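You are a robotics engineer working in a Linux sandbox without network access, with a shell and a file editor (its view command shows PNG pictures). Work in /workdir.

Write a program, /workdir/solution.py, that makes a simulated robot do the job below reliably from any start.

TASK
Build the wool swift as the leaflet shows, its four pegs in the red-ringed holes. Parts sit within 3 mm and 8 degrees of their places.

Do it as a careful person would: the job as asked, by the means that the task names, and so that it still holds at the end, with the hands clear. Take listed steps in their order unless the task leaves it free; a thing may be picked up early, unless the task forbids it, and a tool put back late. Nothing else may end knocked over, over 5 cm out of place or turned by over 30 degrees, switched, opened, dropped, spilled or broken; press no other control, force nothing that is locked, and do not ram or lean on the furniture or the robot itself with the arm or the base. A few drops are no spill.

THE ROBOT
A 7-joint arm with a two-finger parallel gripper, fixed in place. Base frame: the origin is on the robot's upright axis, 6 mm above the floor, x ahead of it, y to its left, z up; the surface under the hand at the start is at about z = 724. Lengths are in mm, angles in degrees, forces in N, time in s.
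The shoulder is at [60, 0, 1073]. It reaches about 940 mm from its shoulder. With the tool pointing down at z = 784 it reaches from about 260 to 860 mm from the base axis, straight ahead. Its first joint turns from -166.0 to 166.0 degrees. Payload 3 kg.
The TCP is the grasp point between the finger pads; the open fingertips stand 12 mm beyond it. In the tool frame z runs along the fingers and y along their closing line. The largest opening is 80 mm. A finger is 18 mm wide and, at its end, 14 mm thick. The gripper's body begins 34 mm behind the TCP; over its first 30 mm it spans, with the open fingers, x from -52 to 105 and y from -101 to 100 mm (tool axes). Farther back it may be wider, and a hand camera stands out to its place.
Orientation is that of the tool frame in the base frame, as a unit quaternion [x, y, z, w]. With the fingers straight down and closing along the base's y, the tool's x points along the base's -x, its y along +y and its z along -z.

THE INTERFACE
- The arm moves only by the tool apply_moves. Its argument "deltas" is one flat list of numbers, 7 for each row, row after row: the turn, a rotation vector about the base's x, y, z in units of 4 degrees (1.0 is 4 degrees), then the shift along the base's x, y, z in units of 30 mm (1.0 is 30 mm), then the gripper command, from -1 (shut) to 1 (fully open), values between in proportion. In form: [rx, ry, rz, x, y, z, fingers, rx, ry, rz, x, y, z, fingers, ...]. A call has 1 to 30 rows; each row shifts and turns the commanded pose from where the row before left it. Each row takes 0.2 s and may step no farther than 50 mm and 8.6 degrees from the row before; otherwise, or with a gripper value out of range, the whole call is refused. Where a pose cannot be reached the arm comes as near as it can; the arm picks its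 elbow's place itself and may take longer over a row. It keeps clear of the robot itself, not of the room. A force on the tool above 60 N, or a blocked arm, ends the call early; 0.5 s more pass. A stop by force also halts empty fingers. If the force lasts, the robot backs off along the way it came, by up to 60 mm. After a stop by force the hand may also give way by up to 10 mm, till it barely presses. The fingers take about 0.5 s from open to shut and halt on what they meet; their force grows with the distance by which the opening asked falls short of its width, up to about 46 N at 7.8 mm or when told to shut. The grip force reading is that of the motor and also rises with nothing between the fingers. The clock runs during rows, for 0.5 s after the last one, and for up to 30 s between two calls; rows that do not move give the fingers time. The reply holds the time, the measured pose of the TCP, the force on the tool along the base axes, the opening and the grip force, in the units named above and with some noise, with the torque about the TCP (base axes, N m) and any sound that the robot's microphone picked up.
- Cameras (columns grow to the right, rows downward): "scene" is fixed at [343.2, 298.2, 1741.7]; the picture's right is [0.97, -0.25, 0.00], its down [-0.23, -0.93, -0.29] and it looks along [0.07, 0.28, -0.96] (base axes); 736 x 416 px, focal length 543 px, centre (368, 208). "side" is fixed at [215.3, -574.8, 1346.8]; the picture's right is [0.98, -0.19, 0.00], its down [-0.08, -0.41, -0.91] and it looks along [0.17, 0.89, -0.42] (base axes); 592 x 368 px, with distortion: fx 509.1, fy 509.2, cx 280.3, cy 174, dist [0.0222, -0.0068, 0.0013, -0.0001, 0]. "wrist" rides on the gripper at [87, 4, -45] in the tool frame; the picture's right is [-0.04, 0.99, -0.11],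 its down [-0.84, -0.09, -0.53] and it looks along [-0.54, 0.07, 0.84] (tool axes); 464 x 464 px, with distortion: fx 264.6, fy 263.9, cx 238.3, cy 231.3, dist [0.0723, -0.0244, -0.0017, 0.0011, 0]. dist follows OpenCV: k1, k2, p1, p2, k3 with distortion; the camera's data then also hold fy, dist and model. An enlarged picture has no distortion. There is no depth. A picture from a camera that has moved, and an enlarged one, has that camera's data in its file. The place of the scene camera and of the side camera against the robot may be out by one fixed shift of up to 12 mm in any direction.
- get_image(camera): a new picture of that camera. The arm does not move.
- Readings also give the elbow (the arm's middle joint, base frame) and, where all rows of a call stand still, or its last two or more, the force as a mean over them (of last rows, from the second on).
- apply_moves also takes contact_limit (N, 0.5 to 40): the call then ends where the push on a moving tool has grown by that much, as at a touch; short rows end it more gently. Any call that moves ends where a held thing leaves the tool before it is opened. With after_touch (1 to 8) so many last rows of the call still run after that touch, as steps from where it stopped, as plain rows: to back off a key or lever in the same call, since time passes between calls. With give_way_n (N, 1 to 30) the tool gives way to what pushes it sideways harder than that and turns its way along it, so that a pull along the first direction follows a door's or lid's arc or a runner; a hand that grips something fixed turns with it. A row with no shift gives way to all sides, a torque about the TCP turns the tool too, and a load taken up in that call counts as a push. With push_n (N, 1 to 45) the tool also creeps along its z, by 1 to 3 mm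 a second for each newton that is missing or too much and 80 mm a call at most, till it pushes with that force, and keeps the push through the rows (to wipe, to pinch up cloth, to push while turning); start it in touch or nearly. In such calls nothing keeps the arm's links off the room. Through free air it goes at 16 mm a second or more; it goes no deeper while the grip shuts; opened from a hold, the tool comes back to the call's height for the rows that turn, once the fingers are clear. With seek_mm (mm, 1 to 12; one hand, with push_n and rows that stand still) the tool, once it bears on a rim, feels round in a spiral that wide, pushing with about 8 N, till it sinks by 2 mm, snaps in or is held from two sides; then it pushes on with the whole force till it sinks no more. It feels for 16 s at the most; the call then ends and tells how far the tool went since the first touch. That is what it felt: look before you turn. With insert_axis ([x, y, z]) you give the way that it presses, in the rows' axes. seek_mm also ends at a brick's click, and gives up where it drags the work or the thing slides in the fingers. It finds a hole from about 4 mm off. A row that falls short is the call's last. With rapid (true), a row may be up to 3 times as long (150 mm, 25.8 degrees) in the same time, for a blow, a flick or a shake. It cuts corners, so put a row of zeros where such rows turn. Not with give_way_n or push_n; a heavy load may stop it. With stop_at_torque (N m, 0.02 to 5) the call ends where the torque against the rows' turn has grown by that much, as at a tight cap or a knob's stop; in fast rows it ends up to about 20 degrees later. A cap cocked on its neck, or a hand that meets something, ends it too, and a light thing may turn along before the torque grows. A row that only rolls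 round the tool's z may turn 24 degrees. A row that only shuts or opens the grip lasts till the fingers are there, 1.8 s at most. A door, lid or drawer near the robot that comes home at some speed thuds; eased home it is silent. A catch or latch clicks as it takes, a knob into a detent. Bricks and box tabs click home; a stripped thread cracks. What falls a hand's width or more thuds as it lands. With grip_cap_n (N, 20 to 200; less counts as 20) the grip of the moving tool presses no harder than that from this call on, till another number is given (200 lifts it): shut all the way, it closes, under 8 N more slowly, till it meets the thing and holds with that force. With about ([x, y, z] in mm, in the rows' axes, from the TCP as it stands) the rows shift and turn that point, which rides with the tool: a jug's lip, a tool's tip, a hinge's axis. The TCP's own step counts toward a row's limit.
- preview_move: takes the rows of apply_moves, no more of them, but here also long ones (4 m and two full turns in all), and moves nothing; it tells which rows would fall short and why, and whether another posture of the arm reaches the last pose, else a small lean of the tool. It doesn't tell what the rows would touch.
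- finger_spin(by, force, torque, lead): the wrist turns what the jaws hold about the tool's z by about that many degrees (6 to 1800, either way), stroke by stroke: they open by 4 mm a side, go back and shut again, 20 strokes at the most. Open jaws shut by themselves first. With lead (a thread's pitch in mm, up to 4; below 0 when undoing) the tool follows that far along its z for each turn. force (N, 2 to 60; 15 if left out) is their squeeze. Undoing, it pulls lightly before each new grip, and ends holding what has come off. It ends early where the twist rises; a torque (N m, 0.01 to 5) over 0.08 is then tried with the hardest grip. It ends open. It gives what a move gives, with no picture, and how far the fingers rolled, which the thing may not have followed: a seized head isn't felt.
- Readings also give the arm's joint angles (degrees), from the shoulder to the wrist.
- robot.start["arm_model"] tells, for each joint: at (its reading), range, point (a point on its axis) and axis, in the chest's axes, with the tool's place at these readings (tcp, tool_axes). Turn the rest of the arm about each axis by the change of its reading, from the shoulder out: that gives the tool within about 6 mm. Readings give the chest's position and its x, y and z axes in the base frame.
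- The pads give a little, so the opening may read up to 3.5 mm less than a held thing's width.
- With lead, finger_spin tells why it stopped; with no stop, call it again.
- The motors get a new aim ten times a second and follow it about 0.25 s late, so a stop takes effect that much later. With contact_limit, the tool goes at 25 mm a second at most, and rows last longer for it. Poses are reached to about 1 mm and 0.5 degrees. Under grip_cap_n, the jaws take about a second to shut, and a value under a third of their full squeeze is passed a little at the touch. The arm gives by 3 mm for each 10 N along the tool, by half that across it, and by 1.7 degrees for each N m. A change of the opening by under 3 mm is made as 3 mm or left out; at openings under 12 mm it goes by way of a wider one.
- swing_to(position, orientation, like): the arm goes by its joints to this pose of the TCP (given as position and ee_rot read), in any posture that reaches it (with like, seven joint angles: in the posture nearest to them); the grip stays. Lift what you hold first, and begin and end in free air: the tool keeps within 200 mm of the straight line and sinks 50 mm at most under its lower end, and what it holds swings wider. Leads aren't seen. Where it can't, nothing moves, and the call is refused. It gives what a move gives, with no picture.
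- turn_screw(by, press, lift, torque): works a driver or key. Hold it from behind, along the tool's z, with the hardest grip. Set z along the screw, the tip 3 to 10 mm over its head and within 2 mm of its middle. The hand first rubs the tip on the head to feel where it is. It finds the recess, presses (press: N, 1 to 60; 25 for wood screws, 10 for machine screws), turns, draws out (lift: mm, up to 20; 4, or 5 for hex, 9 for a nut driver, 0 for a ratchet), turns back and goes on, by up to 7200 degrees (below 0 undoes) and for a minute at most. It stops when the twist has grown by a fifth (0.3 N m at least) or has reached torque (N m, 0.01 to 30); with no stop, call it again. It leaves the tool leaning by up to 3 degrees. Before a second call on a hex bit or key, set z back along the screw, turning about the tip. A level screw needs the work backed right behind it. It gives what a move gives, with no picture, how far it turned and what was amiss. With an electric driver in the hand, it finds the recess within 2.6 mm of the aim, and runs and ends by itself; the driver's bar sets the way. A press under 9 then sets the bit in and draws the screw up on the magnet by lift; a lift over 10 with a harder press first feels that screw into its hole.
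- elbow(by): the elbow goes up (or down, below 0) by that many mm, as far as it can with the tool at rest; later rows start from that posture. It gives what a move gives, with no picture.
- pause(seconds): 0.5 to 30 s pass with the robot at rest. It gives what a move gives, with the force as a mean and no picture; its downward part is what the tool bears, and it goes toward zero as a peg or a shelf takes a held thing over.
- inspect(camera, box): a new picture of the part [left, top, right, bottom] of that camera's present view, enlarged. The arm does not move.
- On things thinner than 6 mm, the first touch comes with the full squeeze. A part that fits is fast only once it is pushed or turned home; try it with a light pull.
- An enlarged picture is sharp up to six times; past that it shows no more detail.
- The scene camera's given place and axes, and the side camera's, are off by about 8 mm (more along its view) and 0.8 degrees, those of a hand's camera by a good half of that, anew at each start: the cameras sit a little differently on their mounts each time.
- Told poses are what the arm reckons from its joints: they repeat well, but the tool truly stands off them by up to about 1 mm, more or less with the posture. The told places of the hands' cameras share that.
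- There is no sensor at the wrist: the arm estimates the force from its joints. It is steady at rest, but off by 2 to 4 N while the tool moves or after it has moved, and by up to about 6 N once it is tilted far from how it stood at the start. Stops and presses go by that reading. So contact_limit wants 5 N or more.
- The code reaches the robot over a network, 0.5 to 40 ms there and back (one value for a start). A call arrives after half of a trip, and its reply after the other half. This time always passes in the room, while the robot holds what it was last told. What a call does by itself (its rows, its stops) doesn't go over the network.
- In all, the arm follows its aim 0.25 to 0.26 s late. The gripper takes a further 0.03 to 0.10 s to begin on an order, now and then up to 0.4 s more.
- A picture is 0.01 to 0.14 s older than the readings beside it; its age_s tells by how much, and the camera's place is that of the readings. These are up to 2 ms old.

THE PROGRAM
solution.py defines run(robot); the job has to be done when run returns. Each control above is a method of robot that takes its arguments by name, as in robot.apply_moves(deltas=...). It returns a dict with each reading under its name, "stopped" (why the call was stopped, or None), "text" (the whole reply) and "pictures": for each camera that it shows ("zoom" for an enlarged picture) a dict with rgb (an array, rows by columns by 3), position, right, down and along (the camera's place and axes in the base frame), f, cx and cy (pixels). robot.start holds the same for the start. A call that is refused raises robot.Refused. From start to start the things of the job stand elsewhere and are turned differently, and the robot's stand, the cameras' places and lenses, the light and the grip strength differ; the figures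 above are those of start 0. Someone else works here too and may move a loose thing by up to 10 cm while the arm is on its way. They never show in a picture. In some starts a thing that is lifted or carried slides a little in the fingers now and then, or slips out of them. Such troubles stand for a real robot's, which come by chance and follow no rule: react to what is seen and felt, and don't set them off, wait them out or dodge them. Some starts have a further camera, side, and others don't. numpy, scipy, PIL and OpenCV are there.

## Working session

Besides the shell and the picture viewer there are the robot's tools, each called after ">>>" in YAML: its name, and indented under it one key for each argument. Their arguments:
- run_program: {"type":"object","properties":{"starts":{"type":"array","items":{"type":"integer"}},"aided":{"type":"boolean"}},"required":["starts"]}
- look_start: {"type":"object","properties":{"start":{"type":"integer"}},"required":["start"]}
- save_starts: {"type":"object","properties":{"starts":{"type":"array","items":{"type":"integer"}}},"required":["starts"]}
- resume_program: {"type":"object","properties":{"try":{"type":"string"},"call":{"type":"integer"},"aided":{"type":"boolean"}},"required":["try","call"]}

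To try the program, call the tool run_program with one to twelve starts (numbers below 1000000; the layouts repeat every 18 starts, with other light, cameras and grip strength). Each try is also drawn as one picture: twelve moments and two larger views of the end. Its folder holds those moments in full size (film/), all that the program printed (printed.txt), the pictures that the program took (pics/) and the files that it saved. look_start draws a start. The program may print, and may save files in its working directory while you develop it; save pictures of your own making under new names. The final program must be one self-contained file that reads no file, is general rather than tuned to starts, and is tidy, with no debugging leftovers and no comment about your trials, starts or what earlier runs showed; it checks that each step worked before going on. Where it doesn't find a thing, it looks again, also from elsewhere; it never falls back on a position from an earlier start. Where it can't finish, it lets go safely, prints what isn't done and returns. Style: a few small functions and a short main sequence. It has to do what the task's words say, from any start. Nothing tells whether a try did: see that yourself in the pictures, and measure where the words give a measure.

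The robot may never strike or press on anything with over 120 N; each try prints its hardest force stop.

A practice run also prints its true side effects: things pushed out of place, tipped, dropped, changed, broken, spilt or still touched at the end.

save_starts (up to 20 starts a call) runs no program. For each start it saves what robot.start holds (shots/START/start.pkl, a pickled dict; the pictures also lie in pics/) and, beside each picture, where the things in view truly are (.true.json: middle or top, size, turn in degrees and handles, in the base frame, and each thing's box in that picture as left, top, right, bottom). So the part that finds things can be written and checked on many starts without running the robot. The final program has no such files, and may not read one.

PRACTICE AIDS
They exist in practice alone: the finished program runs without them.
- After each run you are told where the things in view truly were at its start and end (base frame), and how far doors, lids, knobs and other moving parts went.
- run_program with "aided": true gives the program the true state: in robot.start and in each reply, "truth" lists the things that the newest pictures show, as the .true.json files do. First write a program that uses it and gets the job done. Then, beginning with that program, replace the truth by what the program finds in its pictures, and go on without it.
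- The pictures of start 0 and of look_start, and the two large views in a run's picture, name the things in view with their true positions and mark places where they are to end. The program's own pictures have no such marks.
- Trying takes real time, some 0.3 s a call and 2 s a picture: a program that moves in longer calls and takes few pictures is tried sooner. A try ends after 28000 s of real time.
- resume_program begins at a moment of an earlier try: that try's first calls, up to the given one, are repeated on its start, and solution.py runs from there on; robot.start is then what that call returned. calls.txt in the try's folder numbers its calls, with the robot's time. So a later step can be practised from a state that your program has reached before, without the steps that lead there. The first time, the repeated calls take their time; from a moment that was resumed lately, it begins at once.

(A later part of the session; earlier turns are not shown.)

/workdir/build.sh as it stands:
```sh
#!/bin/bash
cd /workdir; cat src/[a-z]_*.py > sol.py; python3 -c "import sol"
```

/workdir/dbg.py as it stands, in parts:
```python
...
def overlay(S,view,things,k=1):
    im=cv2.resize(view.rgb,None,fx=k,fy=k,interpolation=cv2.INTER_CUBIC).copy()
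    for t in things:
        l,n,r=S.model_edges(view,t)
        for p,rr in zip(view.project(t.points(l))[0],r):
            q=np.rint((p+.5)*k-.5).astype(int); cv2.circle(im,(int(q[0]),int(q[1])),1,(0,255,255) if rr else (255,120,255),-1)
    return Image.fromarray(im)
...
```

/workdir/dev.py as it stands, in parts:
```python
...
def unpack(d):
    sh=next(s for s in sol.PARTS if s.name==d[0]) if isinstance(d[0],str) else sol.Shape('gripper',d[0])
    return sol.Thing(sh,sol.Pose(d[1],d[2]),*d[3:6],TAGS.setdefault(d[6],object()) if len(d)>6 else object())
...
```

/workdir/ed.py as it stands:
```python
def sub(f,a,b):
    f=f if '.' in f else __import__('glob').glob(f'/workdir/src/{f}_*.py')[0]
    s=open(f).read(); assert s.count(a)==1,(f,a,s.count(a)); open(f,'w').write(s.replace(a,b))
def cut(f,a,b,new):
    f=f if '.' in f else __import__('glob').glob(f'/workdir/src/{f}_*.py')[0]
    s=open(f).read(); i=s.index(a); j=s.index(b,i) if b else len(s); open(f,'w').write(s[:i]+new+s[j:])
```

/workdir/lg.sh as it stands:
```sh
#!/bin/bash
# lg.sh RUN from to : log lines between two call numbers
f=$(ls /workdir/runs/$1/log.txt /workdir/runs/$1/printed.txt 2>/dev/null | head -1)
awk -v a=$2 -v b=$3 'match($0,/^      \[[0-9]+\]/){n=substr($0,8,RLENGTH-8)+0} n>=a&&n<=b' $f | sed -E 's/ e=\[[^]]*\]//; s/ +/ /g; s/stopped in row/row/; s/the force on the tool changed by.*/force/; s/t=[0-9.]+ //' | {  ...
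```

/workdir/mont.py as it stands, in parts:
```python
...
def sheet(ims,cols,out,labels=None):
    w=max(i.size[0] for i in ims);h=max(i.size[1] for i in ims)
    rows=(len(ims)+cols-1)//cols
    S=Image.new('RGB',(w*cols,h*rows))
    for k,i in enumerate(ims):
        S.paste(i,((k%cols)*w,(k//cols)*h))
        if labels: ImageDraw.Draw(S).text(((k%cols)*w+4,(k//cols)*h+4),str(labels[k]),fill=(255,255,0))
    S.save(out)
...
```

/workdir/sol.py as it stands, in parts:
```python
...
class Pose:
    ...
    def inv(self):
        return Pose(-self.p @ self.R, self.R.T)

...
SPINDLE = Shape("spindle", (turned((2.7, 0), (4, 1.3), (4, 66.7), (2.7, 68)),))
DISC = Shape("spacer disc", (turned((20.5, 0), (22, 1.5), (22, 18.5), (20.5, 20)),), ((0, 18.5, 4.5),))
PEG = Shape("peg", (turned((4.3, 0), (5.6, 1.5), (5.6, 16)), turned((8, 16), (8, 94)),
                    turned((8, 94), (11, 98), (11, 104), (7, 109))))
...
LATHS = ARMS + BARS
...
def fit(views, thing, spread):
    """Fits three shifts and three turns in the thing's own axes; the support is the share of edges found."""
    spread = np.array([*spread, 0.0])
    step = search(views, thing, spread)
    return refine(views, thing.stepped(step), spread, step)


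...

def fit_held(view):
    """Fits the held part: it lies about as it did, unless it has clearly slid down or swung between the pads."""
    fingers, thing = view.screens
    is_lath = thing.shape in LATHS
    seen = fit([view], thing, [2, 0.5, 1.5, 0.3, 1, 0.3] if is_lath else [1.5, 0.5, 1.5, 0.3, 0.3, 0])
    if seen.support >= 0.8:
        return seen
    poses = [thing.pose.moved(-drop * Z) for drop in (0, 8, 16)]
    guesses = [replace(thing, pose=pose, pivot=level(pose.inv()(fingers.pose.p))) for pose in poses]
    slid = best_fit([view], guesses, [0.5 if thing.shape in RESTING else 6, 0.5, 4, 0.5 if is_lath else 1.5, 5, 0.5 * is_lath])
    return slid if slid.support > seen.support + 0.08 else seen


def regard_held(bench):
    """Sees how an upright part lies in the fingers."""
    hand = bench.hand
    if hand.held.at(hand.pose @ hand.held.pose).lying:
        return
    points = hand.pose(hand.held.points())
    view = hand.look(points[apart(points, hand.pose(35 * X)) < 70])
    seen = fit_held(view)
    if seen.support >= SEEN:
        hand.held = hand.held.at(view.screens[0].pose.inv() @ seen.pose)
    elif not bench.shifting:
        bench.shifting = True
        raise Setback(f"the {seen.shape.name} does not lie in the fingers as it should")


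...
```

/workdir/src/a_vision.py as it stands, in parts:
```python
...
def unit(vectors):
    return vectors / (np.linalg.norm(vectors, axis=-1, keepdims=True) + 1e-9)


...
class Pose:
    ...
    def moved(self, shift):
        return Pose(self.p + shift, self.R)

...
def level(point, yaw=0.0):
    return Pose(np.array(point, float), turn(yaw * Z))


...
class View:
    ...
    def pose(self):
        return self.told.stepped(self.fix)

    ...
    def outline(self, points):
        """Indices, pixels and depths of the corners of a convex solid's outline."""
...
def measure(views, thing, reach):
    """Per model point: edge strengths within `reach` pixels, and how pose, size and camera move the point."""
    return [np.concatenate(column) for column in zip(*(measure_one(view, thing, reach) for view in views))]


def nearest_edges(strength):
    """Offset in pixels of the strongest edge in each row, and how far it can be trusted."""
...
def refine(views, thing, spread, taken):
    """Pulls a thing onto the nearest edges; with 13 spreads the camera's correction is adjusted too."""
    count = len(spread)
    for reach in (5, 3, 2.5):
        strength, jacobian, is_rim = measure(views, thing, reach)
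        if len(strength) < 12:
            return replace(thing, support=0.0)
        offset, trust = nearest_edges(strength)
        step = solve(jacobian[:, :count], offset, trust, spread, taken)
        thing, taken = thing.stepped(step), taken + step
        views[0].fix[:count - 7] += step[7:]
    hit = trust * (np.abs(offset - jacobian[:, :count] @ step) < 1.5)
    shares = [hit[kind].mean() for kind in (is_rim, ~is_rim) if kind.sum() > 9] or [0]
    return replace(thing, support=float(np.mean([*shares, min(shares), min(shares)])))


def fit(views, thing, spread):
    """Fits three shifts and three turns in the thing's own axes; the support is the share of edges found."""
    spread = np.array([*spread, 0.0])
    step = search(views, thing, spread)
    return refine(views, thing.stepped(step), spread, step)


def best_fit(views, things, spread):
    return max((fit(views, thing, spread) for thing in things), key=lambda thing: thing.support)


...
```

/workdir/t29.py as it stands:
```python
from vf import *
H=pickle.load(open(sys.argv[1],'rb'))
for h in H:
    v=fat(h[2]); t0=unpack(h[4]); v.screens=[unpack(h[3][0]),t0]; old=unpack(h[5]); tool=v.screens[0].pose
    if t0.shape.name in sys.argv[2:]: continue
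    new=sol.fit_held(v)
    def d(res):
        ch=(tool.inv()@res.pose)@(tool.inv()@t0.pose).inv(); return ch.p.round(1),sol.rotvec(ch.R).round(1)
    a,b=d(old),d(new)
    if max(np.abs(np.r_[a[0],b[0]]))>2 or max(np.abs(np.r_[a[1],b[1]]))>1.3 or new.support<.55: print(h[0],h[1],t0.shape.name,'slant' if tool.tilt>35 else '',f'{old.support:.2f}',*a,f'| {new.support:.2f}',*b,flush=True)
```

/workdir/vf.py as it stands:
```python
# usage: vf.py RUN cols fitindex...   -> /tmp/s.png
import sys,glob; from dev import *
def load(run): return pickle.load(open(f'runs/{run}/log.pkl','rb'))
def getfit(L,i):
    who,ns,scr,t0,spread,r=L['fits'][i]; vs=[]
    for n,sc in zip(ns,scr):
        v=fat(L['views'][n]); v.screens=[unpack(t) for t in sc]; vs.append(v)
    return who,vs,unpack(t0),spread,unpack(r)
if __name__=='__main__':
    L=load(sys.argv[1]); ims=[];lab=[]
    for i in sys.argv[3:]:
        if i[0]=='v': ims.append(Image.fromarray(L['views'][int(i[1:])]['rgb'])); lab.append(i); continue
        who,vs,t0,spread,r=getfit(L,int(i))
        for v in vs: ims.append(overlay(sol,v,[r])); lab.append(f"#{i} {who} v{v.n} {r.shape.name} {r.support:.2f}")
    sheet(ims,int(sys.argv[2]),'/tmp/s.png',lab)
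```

```bash
cd /workdir && python3 - <<'E'
from ed import *
cut('f','def fit_held(','def regard_held(','''def fit_held(view):
    """Fits the held part: it lies about as it did, unless it has clearly slid down or swung between the pads."""
    fingers, thing = view.screens
    seen = fit([view], thing, [2, 0.5, 1.5, 0.3, 1, 0.3] if thing.shape in LATHS else [1.5, 0.5, 1.5, 0.3, 0.3, 0])
    if seen.support >= 0.8:
        return seen
    swing = 1.2 if fingers.pose.tilt > 40 else 0.2
    spread = {SPINDLE: [0.5, 0.5, 4, swing, swing, 0], PEG: [1, 0.5, 4, 1.5, 4, 0], DISC: [5, 0.5, 4, 3, 5, 0]}
    poses = [thing.pose.moved(-drop * Z) for drop in (0, 8, 16)]
    guesses = [replace(thing, pose=pose, pivot=level(pose.inv()(fingers.pose.p))) for pose in poses]
    slid = best_fit([view], guesses, spread.get(thing.shape, [6, 0.5, 4, 0.5, 6, 0.5]))
    return slid if slid.support > seen.support + 0.08 else seen


''')
E
./build.sh; python3 t29.py /tmp/held_sp.pkl;  python3 t29.py /tmp/held.pkl spindle
```

```text
019_start34 276 spindle  0.77 [-4.  -1.   1.8] [-0.4  3.2  0. ] | 0.55 [ 0.5 -0.4 -0.1] [-0.1 -0.   0. ]
021_start24 202 spindle slant 0.78 [-7.6  0.7  9.6] [-0.6  2.   0.7] | 0.80 [-4.8  0.5  6.7] [-0.8 -0.4  0.8]
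021_start24 209 spindle slant 0.89 [ 7.9 -0.7 -7.8] [ 0.1 -3.3 -0.1] | 0.48 [ 1.1 -1.   0.2] [-0.1 -0.   0.1]
023_start0 172 spindle slant 0.88 [-0.8 -0.4  2.4] [-1.7  0.9  1.6] | 0.87 [ 0.6 -0.3  0.7] [-1.5 -0.1  1.5]
023_start1 164 spindle  0.88 [ 0.3 -0.1  2.2] [-0.1 -2.1  0. ] | 0.76 [-0.2 -0.1  0.1] [-0.  0.  0.]
023_start5 198 spindle slant 0.94 [-0.4 -0.   1.4] [-0.8  2.4  0.8] | 0.91 [ 0.8 -0.   0.4] [-0.7  0.8  0.7]
024_start12 191 spindle  0.81 [ 0.2 -0.4  2.7] [-0.1 -0.  -0. ] | 0.81 [ 0.2 -0.4  2.7] [-0.1 -0.  -0. ]
024_start12 197 spindle  0.93 [-0.3 -0.1  0.1] [-0. -2. -0.] | 0.80 [-0.4 -0.1  0.2] [-0. -0.  0.]
024_start14 174 spindle  0.74 [-4.  -0.1  2.1] [0.3 2.2 0. ] | 0.61 [-0.2 -0.1  0.1] [ 0. -0. -0.]
024_start16 132 spindle  0.75 [-6.2 -0.9  5.6] [-0.4  2.3  0. ] | 0.61 [ 0.2  0.1 -0.2] [-0.  0. -0.]
024_start25 138 spindle  0.83 [-1.7 -0.3 15. ] [-0.3 -1.5 -0. ] | 0.71 [ 0.1 -0.2  0.8] [-0. -0. -0.]
024_start25 146 spindle  0.87 [ 6.5  0.  -0.7] [ 0.1 -4.8  0. ] | 0.65 [ 0.1 -0.1 -0. ] [-0. -0. -0.]
024_start25 171 spindle  0.85 [-3.2  0.8  5.3] [ 1.   2.1 -0. ] | 0.75 [ 0.5  0.  -0.2] [ 0.  0. -0.]
019_start18 183 upper arm  0.90 [ 0.2 -0.1  1.3] [ 0.  -4.7 -0. ] | 0.89 [ 0.2 -0.1  1.3] [ 0.  -4.7 -0. ]
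019_start19 426 peg  0.93 [0.5 0.2 3. ] [-0.2 -0.1 -0. ] | 0.93 [0.5 0.2 3. ] [-0.2 -0.1 -0. ]
019_start19 499 peg  0.93 [1.1 0.1 3. ] [-0.1 -0.1 -0. ] | 0.93 [1.1 0.1 3. ] [-0.1 -0.1 -0. ]
019_start24 342 lower arm  0.99 [0.1 0.1 1.3] [ 0.  -4.4 -0. ] | 0.99 [0.1 0.1 1.3] [ 0.  -4.4 -0. ]
019_start24 368 upper arm  0.99 [ 0.2 -0.   1.1] [ 0.  -3.2  0. ] | 0.99 [ 0.2 -0.   1.1] [ 0.  -3.2  0. ]
021_start24 109 cross bar  0.98 [ 0.2 -0.   0.6] [-0.  -2.7 -0. ] | 0.98 [ 0.2 -0.   0.6] [-0.  -2.7 -0. ]
021_start28 77 base bar  0.22 [1.1 0.6 0.4] [0.  1.5 0.4] | 0.22 [1.1 0.6 0.4] [0.  1.5 0.4]
021_start28 78 base bar  0.20 [-2.6  0.3  0.2] [0.  1.5 0.4] | 0.20 [-2.6  0.3  0.2] [0.  1.5 0.4]
021_start28 79 base bar  0.23 [-0.2  0.4  0.3] [0.  1.7 0.3] | 0.23 [-0.2  0.4  0.3] [0.  1.7 0.3]
021_start28 80 base bar  0.22 [0.4 0.2 0.2] [0.  1.9 0.3] | 0.22 [0.4 0.2 0.2] [0.  1.9 0.3]
021_start28 82 base bar  0.18 [0.1 0.4 0.2] [0.  1.6 0.4] | 0.18 [0.1 0.4 0.2] [0.  1.6 0.4]
021_start28 84 base bar  0.20 [0.2 0.3 0.4] [0.  1.9 0.3] | 0.20 [0.2 0.3 0.4] [0.  1.9 0.3]
021_start30 82 cross bar  0.29 [-0.7 -0.   0.2] [0.  0.1 0.9] | 0.29 [-0.7 -0.   0.2] [0.  0.1 0.9]
021_start30 83 cross bar  0.27 [ 0.5 -0.   0.1] [0.  0.  0.9] | 0.27 [ 0.5 -0.   0.1] [0.  0.  0.9]
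021_start30 84 cross bar  0.30 [-0.6 -0.   0.2] [0.  0.1 0.9] | 0.30 [-0.6 -0.   0.2] [0.  0.1 0.9]
021_start30 85 cross bar  0.31 [-0.8 -0.   0.1] [0.  0.1 0.9] | 0.31 [-0.8 -0.   0.1] [0.  0.1 0.9]
021_start30 87 cross bar  0.33 [-0.7  0.   0.4] [0.  0.3 0.9] | 0.33 [-0.7  0.   0.4] [0.  0.3 0.9]
021_start30 89 cross bar  0.33 [-1.4 -0.   0.2] [0.  0.1 0.9] | 0.33 [-1.4 -0.   0.2] [0.  0.1 0.9]
023_start1 87 cross bar  0.88 [-0.2 -0.4  2.3] [-0.1 -0.   0.2] | 0.88 [-0.2 -0.4  2.3] [-0.1 -0.   0.2]
023_start10 199 upper arm  0.98 [0.2 0.  1.1] [-0.  -4.   0.1] | 0.98 [0.2 0.  1.1] [-0.  -4.   0.1]
023_start10 259 peg  0.89 [-2.1  0.1  3.6] [-0.2 -0.1 -0. ] | 0.89 [-2.1  0.1  3.6] [-0.2 -0.1 -0. ]
023_start3 91 cross bar  0.74 [-0.  -0.   0.7] [-0.1 -2.9 -0. ] | 0.74 [-0.  -0.   0.7] [-0.1 -2.9 -0. ]
023_start9 520 peg slant 0.96 [-2.2  0.3 -0.3] [ 0. -0. -0.] | 0.96 [-2.2  0.3 -0.3] [ 0. -0. -0.]
024_start15 277 upper arm  0.99 [0.3 0.  1. ] [-0.  -3.5 -0.1] | 0.99 [0.3 0.  1. ] [-0.  -3.5 -0.1]
024_start16 521 peg  0.96 [-1.9  0.5  3.1] [-0.1 -0.   0. ] | 0.96 [-1.9  0.5  3.1] [-0.1 -0.   0. ]
024_start22 185 spacer disc  0.27 [ 8.  -0.4  8.4] [-0.7  1.3 -0. ] | 0.26 [ 3.6 -1.3 20.6] [ 4.7 -1.1 -0. ]
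024_start22 230 spacer disc  0.54 [ 0.1  0.  -0.1] [-0.   0.1  0. ] | 0.54 [ 0.1  0.  -0.1] [-0.   0.1  0. ]
024_start25 121 cross bar  0.97 [-0.   0.   0.4] [ 0.  -1.9 -0. ] | 0.97 [-0.   0.   0.4] [ 0.  -1.9 -0. ]
025_start101 104 cross bar  0.45 [-3.7 -0.3 -0.8] [-0.   0.1  0.2] | 0.45 [-3.7 -0.3 -0.8] [-0.   0.1  0.2]
025_start101 112 cross bar  0.41 [-0.  -0.1 -0. ] [-0.   0.1  0.1] | 0.41 [-0.  -0.1 -0. ] [-0.   0.1  0.1]
025_start101 116 cross bar  0.46 [-0.1 -0.1 -0. ] [-0.  -0.1  0. ] | 0.46 [-0.1 -0.1 -0. ] [-0.  -0.1  0. ]
025_start103 195 lower arm  0.96 [-0.  -0.   1.4] [-0.  -1.9  0. ] | 0.96 [-0.  -0.   1.4] [-0.  -1.9  0. ]
```

```bash
cd /workdir && python3 - <<'E'
from ed import *
sub('a','''    shares = [hit[kind].mean() for kind in (is_rim, ~is_rim) if kind.sum() > 9] or [0]
''','''    telling = np.abs(unit(jacobian[:, :3])[:, 2]) > 0.25 if thing.shape is SPINDLE else is_rim
    shares = [hit[kind].mean() for kind in (telling, ~telling) if kind.sum() > 9] or [0]
''')
sub('a','''    """Pulls a thing onto the nearest edges; with 13 spreads the camera's correction is adjusted too."""
''','''    """Pulls a thing onto the nearest edges; with 13 spreads the camera's correction is adjusted too.

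    The support is the share of edges found. Holes, or the spindle's ends, count as much as all the rest.
    """
''')
sub('a','''"""Fits three shifts and three turns in the thing's own axes; the support is the share of edges found."""''','''"""Fits three shifts and three turns in the thing's own axes, each within about twice its spread."""''')
E
./build.sh; python3 t29.py /tmp/held_sp.pkl; cat > t30.py <<'E'
from vf import *
import glob
out=[]
for d in sorted(glob.glob('runs/0*/log.pkl')):
    r=d.split('/')[1]
    if r<'019': continue
    L=load(r)
    for i,f in enumerate(L['fits']):
        if f[3][0]=='spindle' and f[0] in('sight','check_part','seat') or f[3][0]=='spindle' and f[0]=='find_standing' and f[5][5]>.5:
            out.append((r,i,f,[L['views'][n] for n in f[1]]))
pickle.dump(out,open('/tmp/spfits.pkl','wb')); print(len(out))
E
python3 t30.py; cat > t31.py <<'E'
from vf import *
from collections import defaultdict
D=defaultdict(list)
for r,i,f,vs in pickle.load(open('/tmp/spfits.pkl','rb')):
    L=dict(fits={i:f},views={v['n']:v for v in vs}); who,vs,t0,sp,old=getfit(L,i)
    new=sol.fit(vs,t0,sp); D[who+('_lying' if t0.lying else '')].append((round(old.support,2),round(new.support,2),r,i))
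for k,v in D.items():
    a=np.array([x[:2] for x in v]); print(k,len(v),np.percentile(a,[0,5,25,50],axis=0).T); print('   ',sorted(v,key=lambda x:x[1])[:8])
E
python3 t31.py
```

```text
019_start34 276 spindle  0.77 [-4.  -1.   1.8] [-0.4  3.2  0. ] | 0.56 [ 0.5 -0.4 -0.1] [-0.1 -0.   0. ]
021_start24 202 spindle slant 0.78 [-7.6  0.7  9.6] [-0.6  2.   0.7] | 0.60 [-4.8  0.5  6.7] [-0.8 -0.4  0.8]
021_start24 209 spindle slant 0.89 [ 7.9 -0.7 -7.8] [ 0.1 -3.3 -0.1] | 0.53 [ 1.1 -1.   0.2] [-0.1 -0.   0.1]
023_start0 172 spindle slant 0.88 [-0.8 -0.4  2.4] [-1.7  0.9  1.6] | 0.89 [ 0.6 -0.3  0.7] [-1.5 -0.1  1.5]
023_start1 164 spindle  0.88 [ 0.3 -0.1  2.2] [-0.1 -2.1  0. ] | 0.62 [-0.2 -0.1  0.1] [-0.  0.  0.]
023_start5 198 spindle slant 0.94 [-0.4 -0.   1.4] [-0.8  2.4  0.8] | 0.85 [ 0.8 -0.   0.4] [-0.7  0.8  0.7]
024_start12 191 spindle  0.81 [ 0.2 -0.4  2.7] [-0.1 -0.  -0. ] | 0.61 [ 0.2 -0.4  2.7] [-0.1 -0.  -0. ]
024_start12 197 spindle  0.93 [-0.3 -0.1  0.1] [-0. -2. -0.] | 0.64 [-0.4 -0.1  0.2] [-0. -0.  0.]
024_start14 174 spindle  0.74 [-4.  -0.1  2.1] [0.3 2.2 0. ] | 0.61 [-0.2 -0.1  0.1] [ 0. -0. -0.]
024_start16 132 spindle  0.75 [-6.2 -0.9  5.6] [-0.4  2.3  0. ] | 0.62 [ 0.2  0.1 -0.2] [-0.  0. -0.]
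024_start25 138 spindle  0.83 [-1.7 -0.3 15. ] [-0.3 -1.5 -0. ] | 0.77 [-0.1 -0.2 11.7] [ 0. -0.  0.]
024_start25 146 spindle  0.87 [ 6.5  0.  -0.7] [ 0.1 -4.8  0. ] | 0.67 [ 0.1 -0.1 -0. ] [-0. -0. -0.]
024_start25 171 spindle  0.85 [-3.2  0.8  5.3] [ 1.   2.1 -0. ] | 0.73 [ 0.5  0.  -0.2] [ 0.  0. -0.]
383
find_standing 81 [[0.5  0.51 0.56 0.67]
 [0.17 0.28 0.39 0.49]]
    [(0.56, 0.17, '023_start1', 68), (0.5, 0.27, '019_start18', 31), (0.54, 0.27, '024_start18', 22), (0.54, 0.28, '024_start18', 27), (0.6, 0.28, '024_start24', 27), (0.58, 0.29, '019_start19', 198), (0.69, 0.31, '019_start17', 79), (0.64, 0.31, '021_start19', 35)]
sight_lying 112 [[0.   0.   0.23 0.56]
 [0.   0.   0.2  0.4 ]]
    [(0.0, 0.0, '019_start13', 56), (0.0, 0.0, '019_start13', 63), (0.0, 0.0, '019_start13', 70), (0.0, 0.0, '019_start23', 56), (0.0, 0.0, '019_start23', 82), (0.0, 0.0, '019_start23', 137), (0.0, 0.0, '019_start23', 146), (0.0, 0.0, '019_start23', 155)]
sight 58 [[0.54 0.63 0.73 0.79]
 [0.57 0.66 0.75 0.81]]
    [(0.54, 0.57, '023_start9', 51), (0.56, 0.58, '019_start9', 225), (0.61, 0.64, '023_start6', 45), (0.63, 0.66, '025_start108', 41), (0.68, 0.7, '019_start18', 45), (0.74, 0.7, '023_start2', 45), (0.69, 0.71, '023_start0', 41), (0.67, 0.71, '025_start105', 49)]
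check_part 45 [[0.52 0.82 0.85 0.89]
 [0.42 0.62 0.84 0.87]]
    [(0.89, 0.42, '024_start26', 85), (0.52, 0.55, '024_start25', 74), (0.82, 0.61, '019_start34', 202), (0.83, 0.64, '019_start24', 200), (0.87, 0.66, '023_start11', 126), (0.89, 0.68, '024_start24', 75), (0.78, 0.69, '023_start1', 82), (0.82, 0.72, '019_start18', 55)]
seat 87 [[0.61 0.74 0.83 0.87]
 [0.28 0.45 0.83 0.87]]
    [(0.7, 0.28, '025_start110', 72), (0.68, 0.36, '025_start111', 69), (0.71, 0.41, '025_start104', 75), (0.81, 0.43, '023_start10', 60), (0.77, 0.43, '025_start111', 60), (0.73, 0.5, '024_start18', 119), (0.76, 0.56, '023_start1', 90), (0.81, 0.59, '023_start10', 72)]
```

```bash
cd /workdir && cat > t28.py <<'E'
from vf import *
H=pickle.load(open('/tmp/held_sp.pkl','rb'))
want=[a.split(':') for a in sys.argv[2:]]
ims=[];lab=[]
for r,n in want:
    h=next(h for h in H if h[0]==r and h[1]==int(n))
    v=fat(h[2]); t0=unpack(h[4]); v.screens=[unpack(h[3][0]),t0]; new=sol.fit_held(v)
    ims.append(overlay(sol,v,[new],1.3)); lab.append(f'{r}:{n} {new.support:.2f}')
sheet(ims,int(sys.argv[1]),'/tmp/s.png',lab)
E
python3 t28.py 3 019_start34:276 023_start1:164 024_start12:191 024_start25:138 021_start24:202 023_start0:172
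```

```text
(no output)
```

View /tmp/s.png

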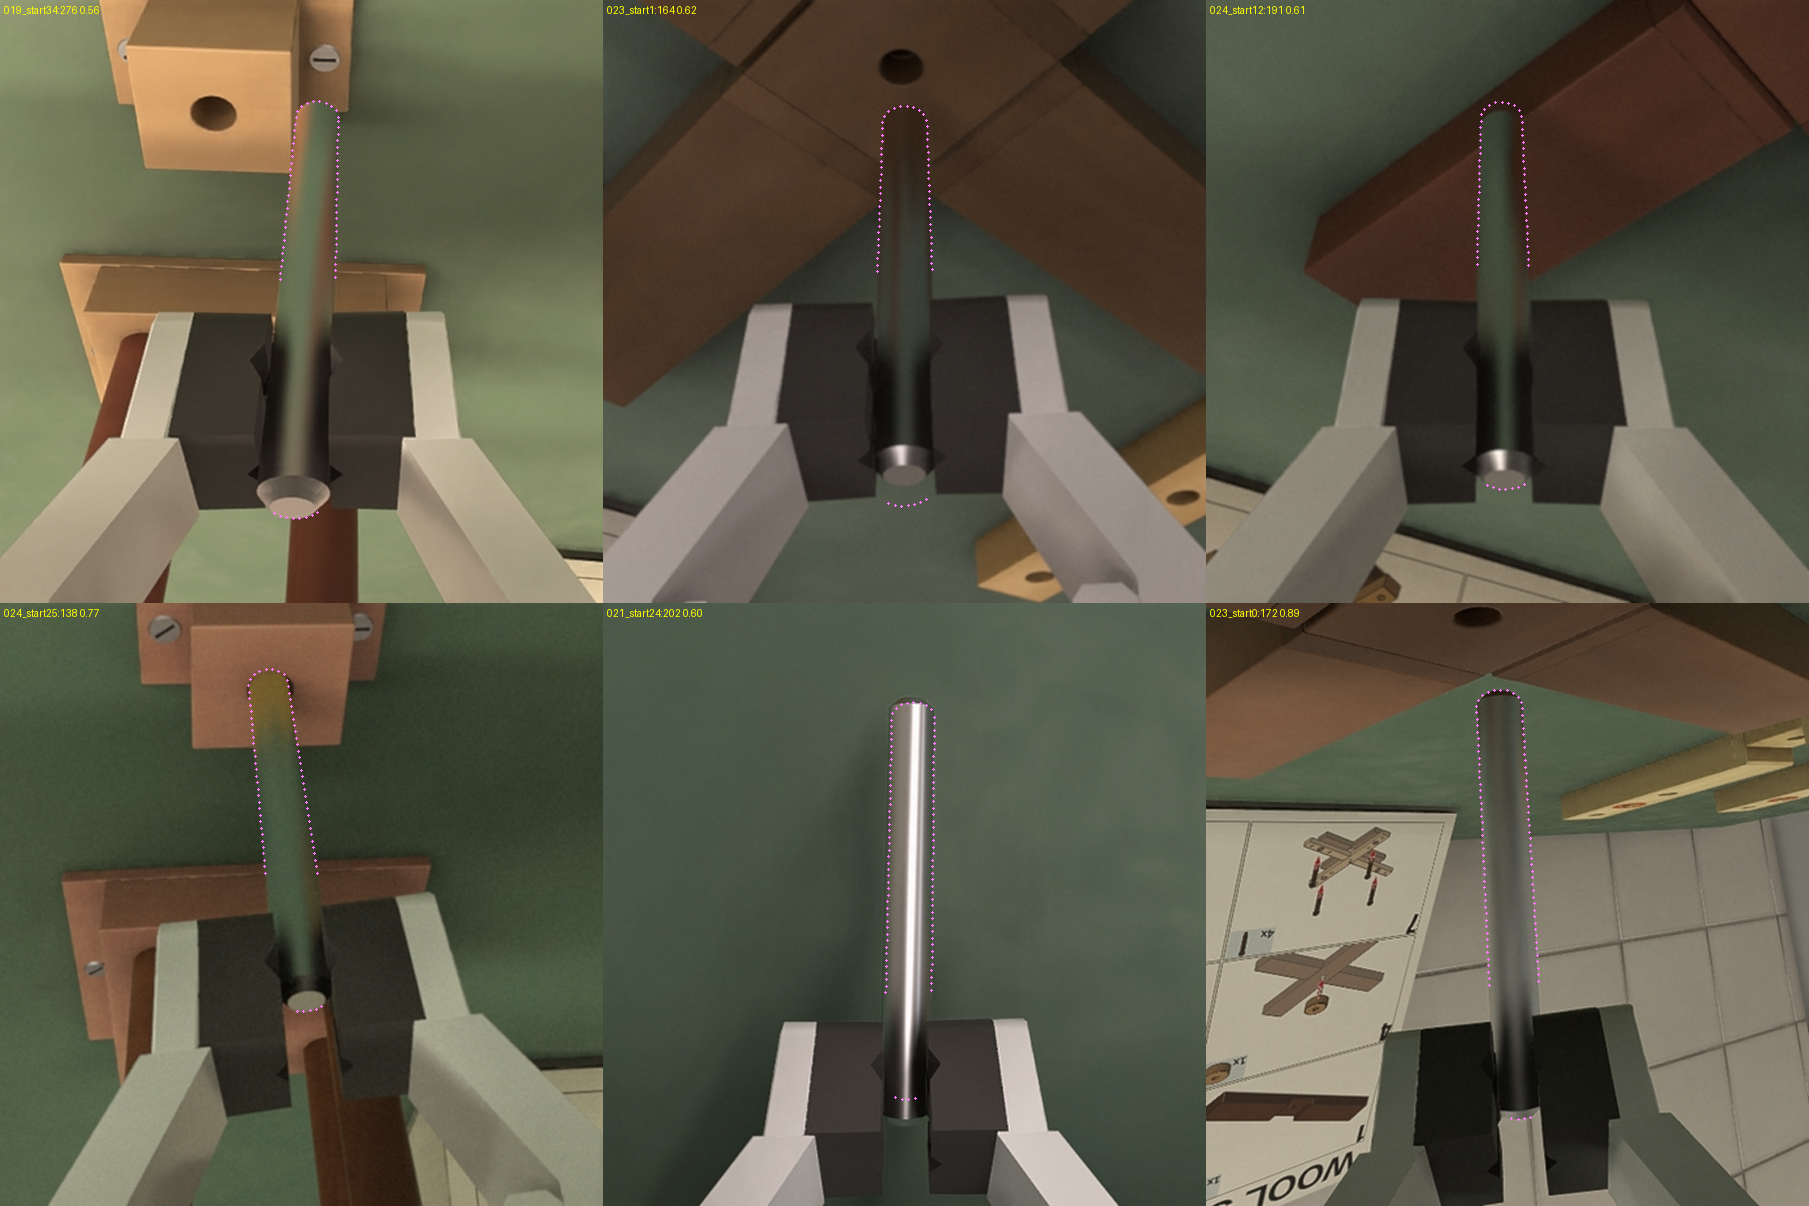

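```bash
cd /workdir && python3 - <<'E'
from ed import *
sub('a','''    telling = np.abs(unit(jacobian[:, :3])[:, 2]) > 0.25 if thing.shape is SPINDLE else is_rim
    shares = [hit[kind].mean() for kind in (telling, ~telling) if kind.sum() > 9] or [0]
''','''    shares = [hit[kind].mean() for kind in (is_rim, ~is_rim) if kind.sum() > 9] or [0]
''')
sub('a','''    The support is the share of edges found. Holes, or the spindle's ends, count as much as all the rest.
''','''    The support is the share of edges found; the holes count as much as the outline.
''')
cut('f','def fit_held(','def regard_held(','''def fit_ends(view, part, spread):
    """A fit whose support counts the spindle's two ends as much as its sides, which fit wherever it has slid to."""
    part = fit([view], part, spread)
    if part.shape is not SPINDLE or not part.support:
        return part
    strength, jacobian, _ = measure([view], part, 2)
    ends = np.average(nearest_edges(strength)[1], weights=unit(jacobian[:, :3])[:, 2] ** 2)
    return replace(part, support=(part.support + ends) / 2)


def fit_held(view):
    """Fits the held part: it lies about as it did, unless it has clearly slid down or swung between the pads."""
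    fingers, thing = view.screens
    seen = fit_ends(view, thing, [2, 0.5, 1.5, 0.3, 1, 0.3] if thing.shape in LATHS else [1.5, 0.5, 1.5, 0.3, 0.3, 0])
    swing = 1.2 if fingers.pose.tilt > 40 else 0.2
    spreads = {SPINDLE: [0.5, 0.5, 3, swing, swing, 0], PEG: [1, 0.5, 4, 1.5, 4, 0], DISC: [5, 0.5, 4, 3, 5, 0]}
    poses = [thing.pose.moved(-drop * Z) for drop in (1, 8, 16) if seen.support < 0.8]
    slid = [fit_ends(view, replace(thing, pose=pose, pivot=level(pose.inv()(fingers.pose.p))),
                     spreads.get(thing.shape, [6, 0.5, 4, 0.5, 6, 0.5])) for pose in poses]
    return max(seen, *slid, seen, key=lambda part: part.support + 0.08 * (part is seen))


''')
sub('f','max(seen, *slid, seen, key','max([seen, *slid], key')
E
./build.sh; python3 t29.py /tmp/held_sp.pkl
```

```text
019_start34 276 spindle  0.77 [-4.  -1.   1.8] [-0.4  3.2  0. ] | 0.74 [ 0.5 -0.4 -0.1] [-0.1 -0.   0. ]
021_start24 202 spindle slant 0.78 [-7.6  0.7  9.6] [-0.6  2.   0.7] | 0.73 [-4.8  0.5  6.6] [-0.7 -0.3  0.8]
021_start24 209 spindle slant 0.89 [ 7.9 -0.7 -7.8] [ 0.1 -3.3 -0.1] | 0.62 [ 1.1 -1.   0.2] [-0.1 -0.   0.1]
023_start0 172 spindle slant 0.88 [-0.8 -0.4  2.4] [-1.7  0.9  1.6] | 0.92 [ 0.6 -0.3  0.7] [-1.5 -0.1  1.5]
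023_start1 164 spindle  0.88 [ 0.3 -0.1  2.2] [-0.1 -2.1  0. ] | 0.63 [-0.1 -0.1  7.1] [-0. -0.  0.]
023_start5 198 spindle slant 0.94 [-0.4 -0.   1.4] [-0.8  2.4  0.8] | 0.96 [1.  0.  1.1] [-0.8  0.1  0.7]
024_start12 191 spindle  0.81 [ 0.2 -0.4  2.7] [-0.1 -0.  -0. ] | 0.77 [ 0.2 -0.4  2.7] [-0.1 -0.  -0. ]
024_start12 197 spindle  0.93 [-0.3 -0.1  0.1] [-0. -2. -0.] | 0.77 [-0.4 -0.1  0.2] [-0. -0.  0.]
024_start14 174 spindle  0.74 [-4.  -0.1  2.1] [0.3 2.2 0. ] | 0.80 [-0.2 -0.1  0.1] [ 0. -0. -0.]
024_start16 132 spindle  0.75 [-6.2 -0.9  5.6] [-0.4  2.3  0. ] | 0.76 [ 0.2  0.1 -0.2] [-0.  0. -0.]
024_start25 138 spindle  0.83 [-1.7 -0.3 15. ] [-0.3 -1.5 -0. ] | 0.81 [-0.1 -0.2 11.7] [ 0. -0.  0.]
024_start25 146 spindle  0.87 [ 6.5  0.  -0.7] [ 0.1 -4.8  0. ] | 0.70 [ 0.1 -0.1 -0. ] [-0. -0. -0.]
024_start25 171 spindle  0.85 [-3.2  0.8  5.3] [ 1.   2.1 -0. ] | 0.79 [ 0.5  0.  -0.2] [ 0.  0. -0.]
```

```bash
cd /workdir && ls runs/025_start104 runs/025_start104/pics | head -20; tail -3 runs/025_start104/calls.txt; cat runs/025_start104/printed.txt; ./lg.sh 025_start104 125 215 | grep -v -E 'n=[0-9]+ p=.*w=(80|79)' | cut -c1-170
```

```text
runs/025_start104:
calls.txt
film
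film.png
log.pkl
log.txt
pics
plan.png
printed.txt
solution.py

runs/025_start104/pics:
000_scene.json
000_scene.png
000_side.json
000_side.png
000_wrist.json
000_wrist.png
003_zoom.json
003_zoom.png
328 464.7 s apply_moves
329 464.7 s inspect
330 464.7 s get_image
built 10 misfit 1.2 | 
 [125] apply n=2 p=[538.6, 206.2, 803.6] F=[-0.4, -1.5, 2.0] w=8.0 
 [126] apply {'contact_limit': 20} n=6 p=[538.9, 206.8, 833.8] F=[-0.9, -2.1, 0.2] w=8.0 
 fit#46 regard_held [127] spindle p=[538.88 206.9 773.94] yaw=45.5 tilsup=0.76 d=[ 0.25 0.12 -0.04] [-0.09 0.01 -0. ]
 fit#47 regard_held [127] spindle p=[539.65 207.46 772.57] yaw=45.5 tilsup=0.83 d=[ 1.19 -0.05 -1.41] [-0.27 2.84 -0.01]
 fit#48 regard_held [127] spindle p=[541. 208.99 769.91] yaw=45.5 tilsup=0.80 d=[3.23 0.12 3.93] [ 0.05 2.57 -0.02]
 fit#49 regard_held [127] spindle p=[539.97 208.09 759.39] yaw=45.5 tilsup=0.62 d=[1.87 0.19 1.41] [ 0.04 3.31 -0.03]
 [128] apply n=2 p=[538.9, 206.8, 844.0] F=[-0.8, -1.7, -0.7] w=8.0 
 [129] apply n=24 p=[173.4, 620.7, 844.2] F=[-1.2, -1.7, 0.5] w=8.0 
 [130] apply n=2 p=[173.6, 620.9, 840.0] F=[0.2, -1.3, 1.6] w=8.0 
 [132] apply n=7 p=[51.4, 577.3, 839.8] F=[-0.1, -0.9, 0.6] w=8.0 
 fit#50 refit [131, 133] base bar p=[119.44 579.97 739.5 ] yaw=49.6 tilsup=0.99 d=[ 0. 0.1 -0.4] [-0.07 -0. 0.05]
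 fit#51 refit [131, 133] cross bar p=[120.1 580.74 739.63] yaw=139.4 tilsup=0.98 d=[-0. -1.01 -0.27] [ 0.05 -0.11 -0.23]
 [134] apply n=4 p=[120.2, 580.3, 835.6] F=[-0.7, -1.7, 1.2] w=8.0 
 fit#52 regard_held [135] spindle p=[120.27 580.58 775.76] yaw=109.4 tilsup=0.91 d=[ 0.08 0.17 -0.09] [-0.04 0.01 -0. ]
 [136] apply n=3 p=[120.4, 581.0, 823.9] F=[-1.5, -1.7, 0.8] w=8.0 
 [137] apply n=2 p=[120.4, 580.9, 823.9] F=[-1.6, -1.7, 0.9] w=8.0 
 [138] apply {'contact_limit': 7} n=13 p=[120.3, 580.2, 802.6] F=[0.7, -0.2, 3.7] w=8.0 
 [139] apply n=2 p=[120.1, 580.2, 801.4] F=[0.0, -0.9, 1.4] w=21.0 
 [140] apply n=6 p=[120.0, 580.4, 840.7] F=[0.4, -1.4, 1.2] w=21.0 
 fit#53 refit [143, 145] base bar p=[120.13 580.72 739.71] yaw=49.6 tilsup=0.99 d=[ 0. -0.03 -0.19] [-0.01 0.01 0.23]
 fit#54 refit [143, 145] cross bar p=[120.27 580.89 739.5 ] yaw=139.4 tilsup=0.99 d=[-0. -0.22 -0.4 ] [ 0.03 -0.21 -0.26]
 fit#55 check_part [143, 145] spindle p=[120.34 580.87 742.26] yaw=49.4 tilsup=0.86 d=[ 0.03 -0.07 -0.67] [ 0.2 -0.1 0. ]
 misfit 0.69
== call 145: step 3 spacer disc
 fit#56 sight [147] spacer disc p=[473.47 192.55 739.94] yaw=0.0 tilsup=0.99 d=[-0.32 -0.26 0.04] [0. 0. 0.]
 [148] apply n=2 p=[473.4, 192.0, 822.7] F=[-1.2, -1.0, 1.4] w=56.7 
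 [149] apply n=2 p=[473.1, 191.8, 797.5] F=[0.1, -1.3, 1.4] w=56.7 
 [150] apply {'contact_limit': 10} n=10 p=[473.1, 191.8, 763.5] F=[-0.7, -1.0, 2.1] w=56.7 
 [151] apply n=2 p=[473.1, 191.8, 763.4] F=[-0.2, -1.3, 2.0] w=43.0 
 [152] apply {'contact_limit': 20} n=6 p=[473.0, 192.5, 793.0] F=[-0.1, -1.4, 1.5] w=43.0 
 fit#57 regard_held [153] spacer disc p=[473.47 192.52 769.85] yaw=45.0 tilsup=0.72 d=[-0.31 0.23 0.24] [ 0.04 0.07 -0. ]
 fit#58 regard_held [153] spacer disc p=[473.41 192.48 769.88] yaw=45.0 tilsup=0.72 d=[-0.38 0.24 0.28] [ 0.1 0.19 -0. ]
 fit#59 regard_held [153] spacer disc p=[473.43 192.5 769.87] yaw=45.0 tilsup=0.72 d=[-0.33 0.26 8.27] [0.11 0.16 0. ]
 fit#60 regard_held [153] spacer disc p=[474.1 192.9 750.96] yaw=45.0 tilsup=0.12 d=[ 0.39 0.05 -2.64] [-0.07 -4.12 0.05]
 [154] apply n=2 p=[473.0, 192.5, 802.8] F=[-0.4, -1.4, 0.2] w=43.0 
 [155] apply n=22 p=[174.7, 621.0, 855.6] F=[0.0, -1.6, 1.3] w=43.0 
 [157] apply n=7 p=[52.0, 578.0, 855.2] F=[-0.3, -1.7, 1.5] w=43.0 
 fit#61 refit [156, 158] base bar p=[120.43 580.76 739.77] yaw=49.6 tilsup=0.99 d=[-0. -0.2 -0.13] [-0. 0.02 0.27]
 fit#62 refit [156, 158] cross bar p=[120.32 580.64 739.73] yaw=139.4 tilsup=0.99 d=[ 0. 0.16 -0.17] [ 0.05 -0.13 -0.28]
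 fit#63 seat [156, 158] spindle p=[120.34 580.56 742.93] yaw=49.4 tilsup=0.89 d=[-0.05 -0.06 -0. ] [ 0.34 -0.07 -0. ]
 [159] apply n=4 p=[120.9, 580.2, 850.9] F=[0.5, -1.9, 0.0] w=43.0 
 fit#64 regard_held [160] spacer disc p=[121.12 580.85 827.68] yaw=109.4 tilsup=0.71 d=[-0.06 0.01 0.04] [ 0.02 0.05 -0. ]
 fit#65 regard_held [160] spacer disc p=[121.13 580.81 827.7 ] yaw=109.4 tilsup=0.71 d=[-0.1 0.01 0.06] [0.04 0.11 0. ]
 fit#66 regard_held [160] spacer disc p=[121.12 580.82 827.69] yaw=109.4 tilsup=0.71 d=[-0.05 -0.02 8.05] [0.04 0.09 0. ]
 fit#67 regard_held [160] spacer disc p=[119.33 584.15 815.81] yaw=109.4 tilsup=0.21 d=[3.67 0.58 4.16] [ 0.09 -1.13 -0.01]
 [161] apply n=3 p=[120.3, 579.4, 838.9] F=[-1.4, -0.9, 1.7] w=43.0 
 [162] apply n=2 p=[121.1, 580.2, 838.6] F=[-0.8, -0.6, 1.4] w=43.0 
 [163] apply {'contact_limit': 7} n=30 p=[121.6, 580.1, 783.4] F=[-0.9, -2.6, 5.8] w=43.0 
 [164] apply n=2 p=[121.0, 580.6, 783.5] F=[0.4, -0.7, 5.1] w=43.0 
 [165] apply n=2 p=[121.1, 580.5, 783.5] F=[-1.0, -0.8, 0.4] w=57.0 
 [166] apply n=7 p=[120.7, 580.6, 821.3] F=[0.2, -0.9, 0.4] w=57.0 
 fit#68 refit [169, 171] base bar p=[120.18 580.76 739.62] yaw=49.6 tilsup=0.99 d=[-0. 0.19 -0.28] [-0.04 0.02 0.26]
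 fit#69 refit [169, 171] cross bar p=[120.3 580.9 739.69] yaw=139.4 tilsup=0.99 d=[ 0. -0.19 -0.21] [ 0.04 -0.19 -0.2 ]
 fit#70 check_part [169, 171] spacer disc p=[120.65 581.43 760.14] yaw=49.4 tilsup=1.00 d=[0.63 0.08 0.05] [ 0.11 -0.02 -0. ]
 misfit 0.63
== call 171: step 4 lower arm
 fit#71 sight [173] lower arm p=[364.77 403.45 739.48] yaw=128.6 tilsup=0.98 d=[0.24 0.35 0.04] [0. 0. 0.1]
 [174] apply n=2 p=[339.2, 436.6, 863.5] F=[-0.5, -0.8, 1.0] w=46.9 
 [175] apply n=3 p=[338.1, 435.7, 788.9] F=[0.2, -2.2, 2.2] w=46.9 
 [176] apply {'contact_limit': 10} n=10 p=[338.2, 436.3, 753.9] F=[0.0, -1.2, 1.7] w=46.9 
 [177] apply n=2 p=[338.1, 436.3, 753.8] F=[-1.7, -3.6, 8.3] w=33.9 
 [178] apply {'contact_limit': 20} n=7 p=[337.9, 436.5, 783.7] F=[-0.1, -0.8, -1.0] w=33.9 
 fit#72 regard_held [179] lower arm p=[364.74 403.63 769.46] yaw=128.6 tilsup=0.96 d=[-0.52 0.05 0.14] [-0. -0.09 -0.04]
 [180] apply n=2 p=[337.4, 436.5, 792.9] F=[-1.1, -0.3, -0.6] w=33.9 
 [181] apply n=12 p=[209.4, 586.3, 846.2] F=[-0.4, -1.5, -1.5] w=33.9 
 [183] apply n=7 p=[112.0, 670.9, 845.5] F=[-0.3, -2.2, -0.6] w=33.9 
 fit#73 refit [182, 184] base bar p=[120. 581.17 739.76] yaw=49.4 tilsup=0.99 d=[-0. 0.4 -0.14] [0. 0.04 0. ]
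 fit#74 refit [182, 184] cross bar p=[120.02 581.2 739.87] yaw=139.5 tilsup=0.99 d=[ 0. -0.04 -0.03] [ 0. -0.02 0.04]
 fit#75 seat [182, 184] spindle p=[120.07 581.15 742.93] yaw=49.4 tilsup=0.71 d=[-0. -0.07 -0. ] [ 0.17 0.76 -0. ]
 [185] apply n=4 p=[148.9, 614.3, 842.2] F=[1.2, -2.0, -1.3] w=33.9 
 fit#76 regard_held [186] lower arm p=[121.01 581.52 827.93] yaw=49.3 tilsup=0.93 d=[-0.02 -0.03 -0.01] [-0. 0. -0.01]
 [187] apply n=3 p=[148.9, 614.3, 829.6] F=[-0.7, -1.7, -1.2] w=33.9 
 [188] apply {'contact_limit': 7} n=20 p=[149.1, 614.5, 794.4] F=[0.0, -1.0, 0.5] w=33.9 
 [189] apply n=2 p=[148.1, 613.1, 794.3] F=[-0.2, -1.6, 0.8] w=33.9 
 [190] apply n=2 p=[147.2, 613.8, 794.4] F=[0.5, -1.5, 0.4] w=33.9 
 [191] apply n=2 p=[148.6, 613.8, 794.2] F=[-0.9, -1.5, -0.2] w=33.9 
 [192] apply n=2 p=[148.7, 614.2, 793.5] F=[-0.9, -1.4, 1.4] w=47.2 
 [193] apply n=6 p=[149.1, 614.3, 832.6] F=[0.1, -1.5, 1.3] w=47.2 
 fit#77 refit [196, 198] base bar p=[120.26 580.99 740.02] yaw=49.6 tilsup=0.99 d=[ 0. -0.31 0.12] [-0. -0.02 0.16]
 fit#78 refit [196, 198] cross bar p=[120.31 581.06 739.65] yaw=139.3 tilsup=1.00 d=[ 0. -0.08 -0.25] [ 0.03 -0.06 -0.28]
 fit#79 check_part [196, 198] lower arm p=[120.62 581.81 780.09] yaw=49.2 tilsup=0.98 d=[ 0.77 0.26 -0.18] [ 0.15 -0.25 -0.09]
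 misfit 0.79
== call 198: step 5 upper arm
 fit#80 sight [200] upper arm p=[161.15 820.68 739.5 ] yaw=29.5 tilsup=1.00 d=[-0.34 -0.63 0.02] [ 0. 0. -0.]
 [201] apply n=2 p=[113.3, 794.9, 864.8] F=[0.4, -1.1, 0.6] w=46.9 
 [202] apply n=3 p=[112.7, 794.3, 790.3] F=[-0.5, -2.5, 1.3] w=46.9 
 [203] apply {'contact_limit': 10} n=10 p=[113.0, 794.2, 754.9] F=[0.6, -1.1, 1.7] w=46.9 
 [204] apply n=2 p=[113.1, 794.2, 754.9] F=[0.5, -1.0, 1.6] w=33.9 
 [205] apply {'contact_limit': 20} n=7 p=[112.5, 793.0, 784.3] F=[-0.8, -1.1, -1.3] w=33.9 
 fit#81 regard_held [206] upper arm p=[160.35 819.9 769.3 ] yaw=29.3 tilsup=0.99 d=[-0.02 -0.5 0.17] [ 0.03 0. -0.07]
 [207] apply n=4 p=[112.6, 793.0, 843.8] F=[-2.0, -0.9, -0.5] w=33.9 
 [208] apply n=13 p=[106.6, 679.1, 841.4] F=[0.5, -2.3, -1.6] w=33.9 
 [210] apply n=7 p=[22.1, 580.0, 841.6] F=[0.3, -0.4, 0.0] w=33.9 
 fit#82 refit [209, 211] lower arm p=[120.8 581.98 780.14] yaw=49.2 tilsup=0.95 d=[ 1.02 0.24 -0.14] [ 0.01 0.03 -0.13]
 [212] apply n=4 p=[79.5, 618.2, 842.8] F=[0.6, -1.0, 0.0] w=33.9 
 fit#83 regard_held [213] upper arm p=[120.88 582.27 827.21] yaw=-41.0 tilsup=0.97 d=[ 0.02 0.08 -0.05] [-0.01 0.04 -0. ]
 [214] apply n=3 p=[79.3, 618.0, 830.5] F=[0.4, -1.5, 0.2] w=33.9 
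 [215] apply {'contact_limit': 7} n=20 p=[79.4, 618.8, 795.3] F=[-2.0, -1.6, 2.3] w=33.9 
```

```bash
cd /workdir && for r in 024_start17 024_start24 024_start26; do grep -n -E 'DROP|Setback|== call' runs/$r/log.txt | tail -22 | cut -c1-110 | uniq -f1 | head -14; echo; done
```

```text
89:== call 77: step 1 cross bar
117:== call 104: step 2 spindle
149:== call 133: step 3 spacer disc
162:DROP spacer disc [483.8, 191.2, 815.3]
164:Setback with the spacer disc: the spacer disc slipped out of the fingers
165:== call 143: step 3 spacer disc
236:== call 197: step 4 lower arm
268:== call 225: step 5 upper arm
280:DROP upper arm [566.6, 369.1, 844.4]
282:Setback with the upper arm: the upper arm slipped out of the fingers
283:== call 238: step 5 upper arm
294:Setback with the upper arm: not found: upper arm
295:== call 253: step 5 upper arm
303:Setback with the upper arm: not found: upper arm

86:== call 74: step 1 cross bar
116:== call 103: step 2 spindle
127:DROP spindle [548.7, 251.4, 838.5]
129:Setback with the spindle: the spindle slipped out of the fingers
130:== call 114: step 2 spindle
203:== call 178: step 3 spacer disc
239:== call 204: step 4 lower arm
269:== call 230: step 5 upper arm
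283:DROP upper arm [338.6, 552.5, 838.0]
285:Setback with the upper arm: the upper arm slipped out of the fingers
286:== call 245: step 5 upper arm
326:Setback with the upper arm: not found: upper arm
327:== call 274: step 5 upper arm
367:Setback with the upper arm: not found: upper arm

105:== call 93: step 1 cross bar
129:== call 116: step 2 spindle
140:DROP spindle [339.0, 502.6, 834.3]
142:Setback with the spindle: the spindle slipped out of the fingers
143:== call 127: step 2 spindle
206:== call 181: step 2 spindle
238:== call 207: step 3 spacer disc
272:== call 231: step 4 lower arm
284:DROP lower arm [184.5, 493.3, 838.2]
286:Setback with the lower arm: the lower arm slipped out of the fingers
287:== call 244: step 4 lower arm
326:Setback with the lower arm: not found: lower arm
327:== call 272: step 4 lower arm
365:Setback with the lower arm: not found: lower arm
```

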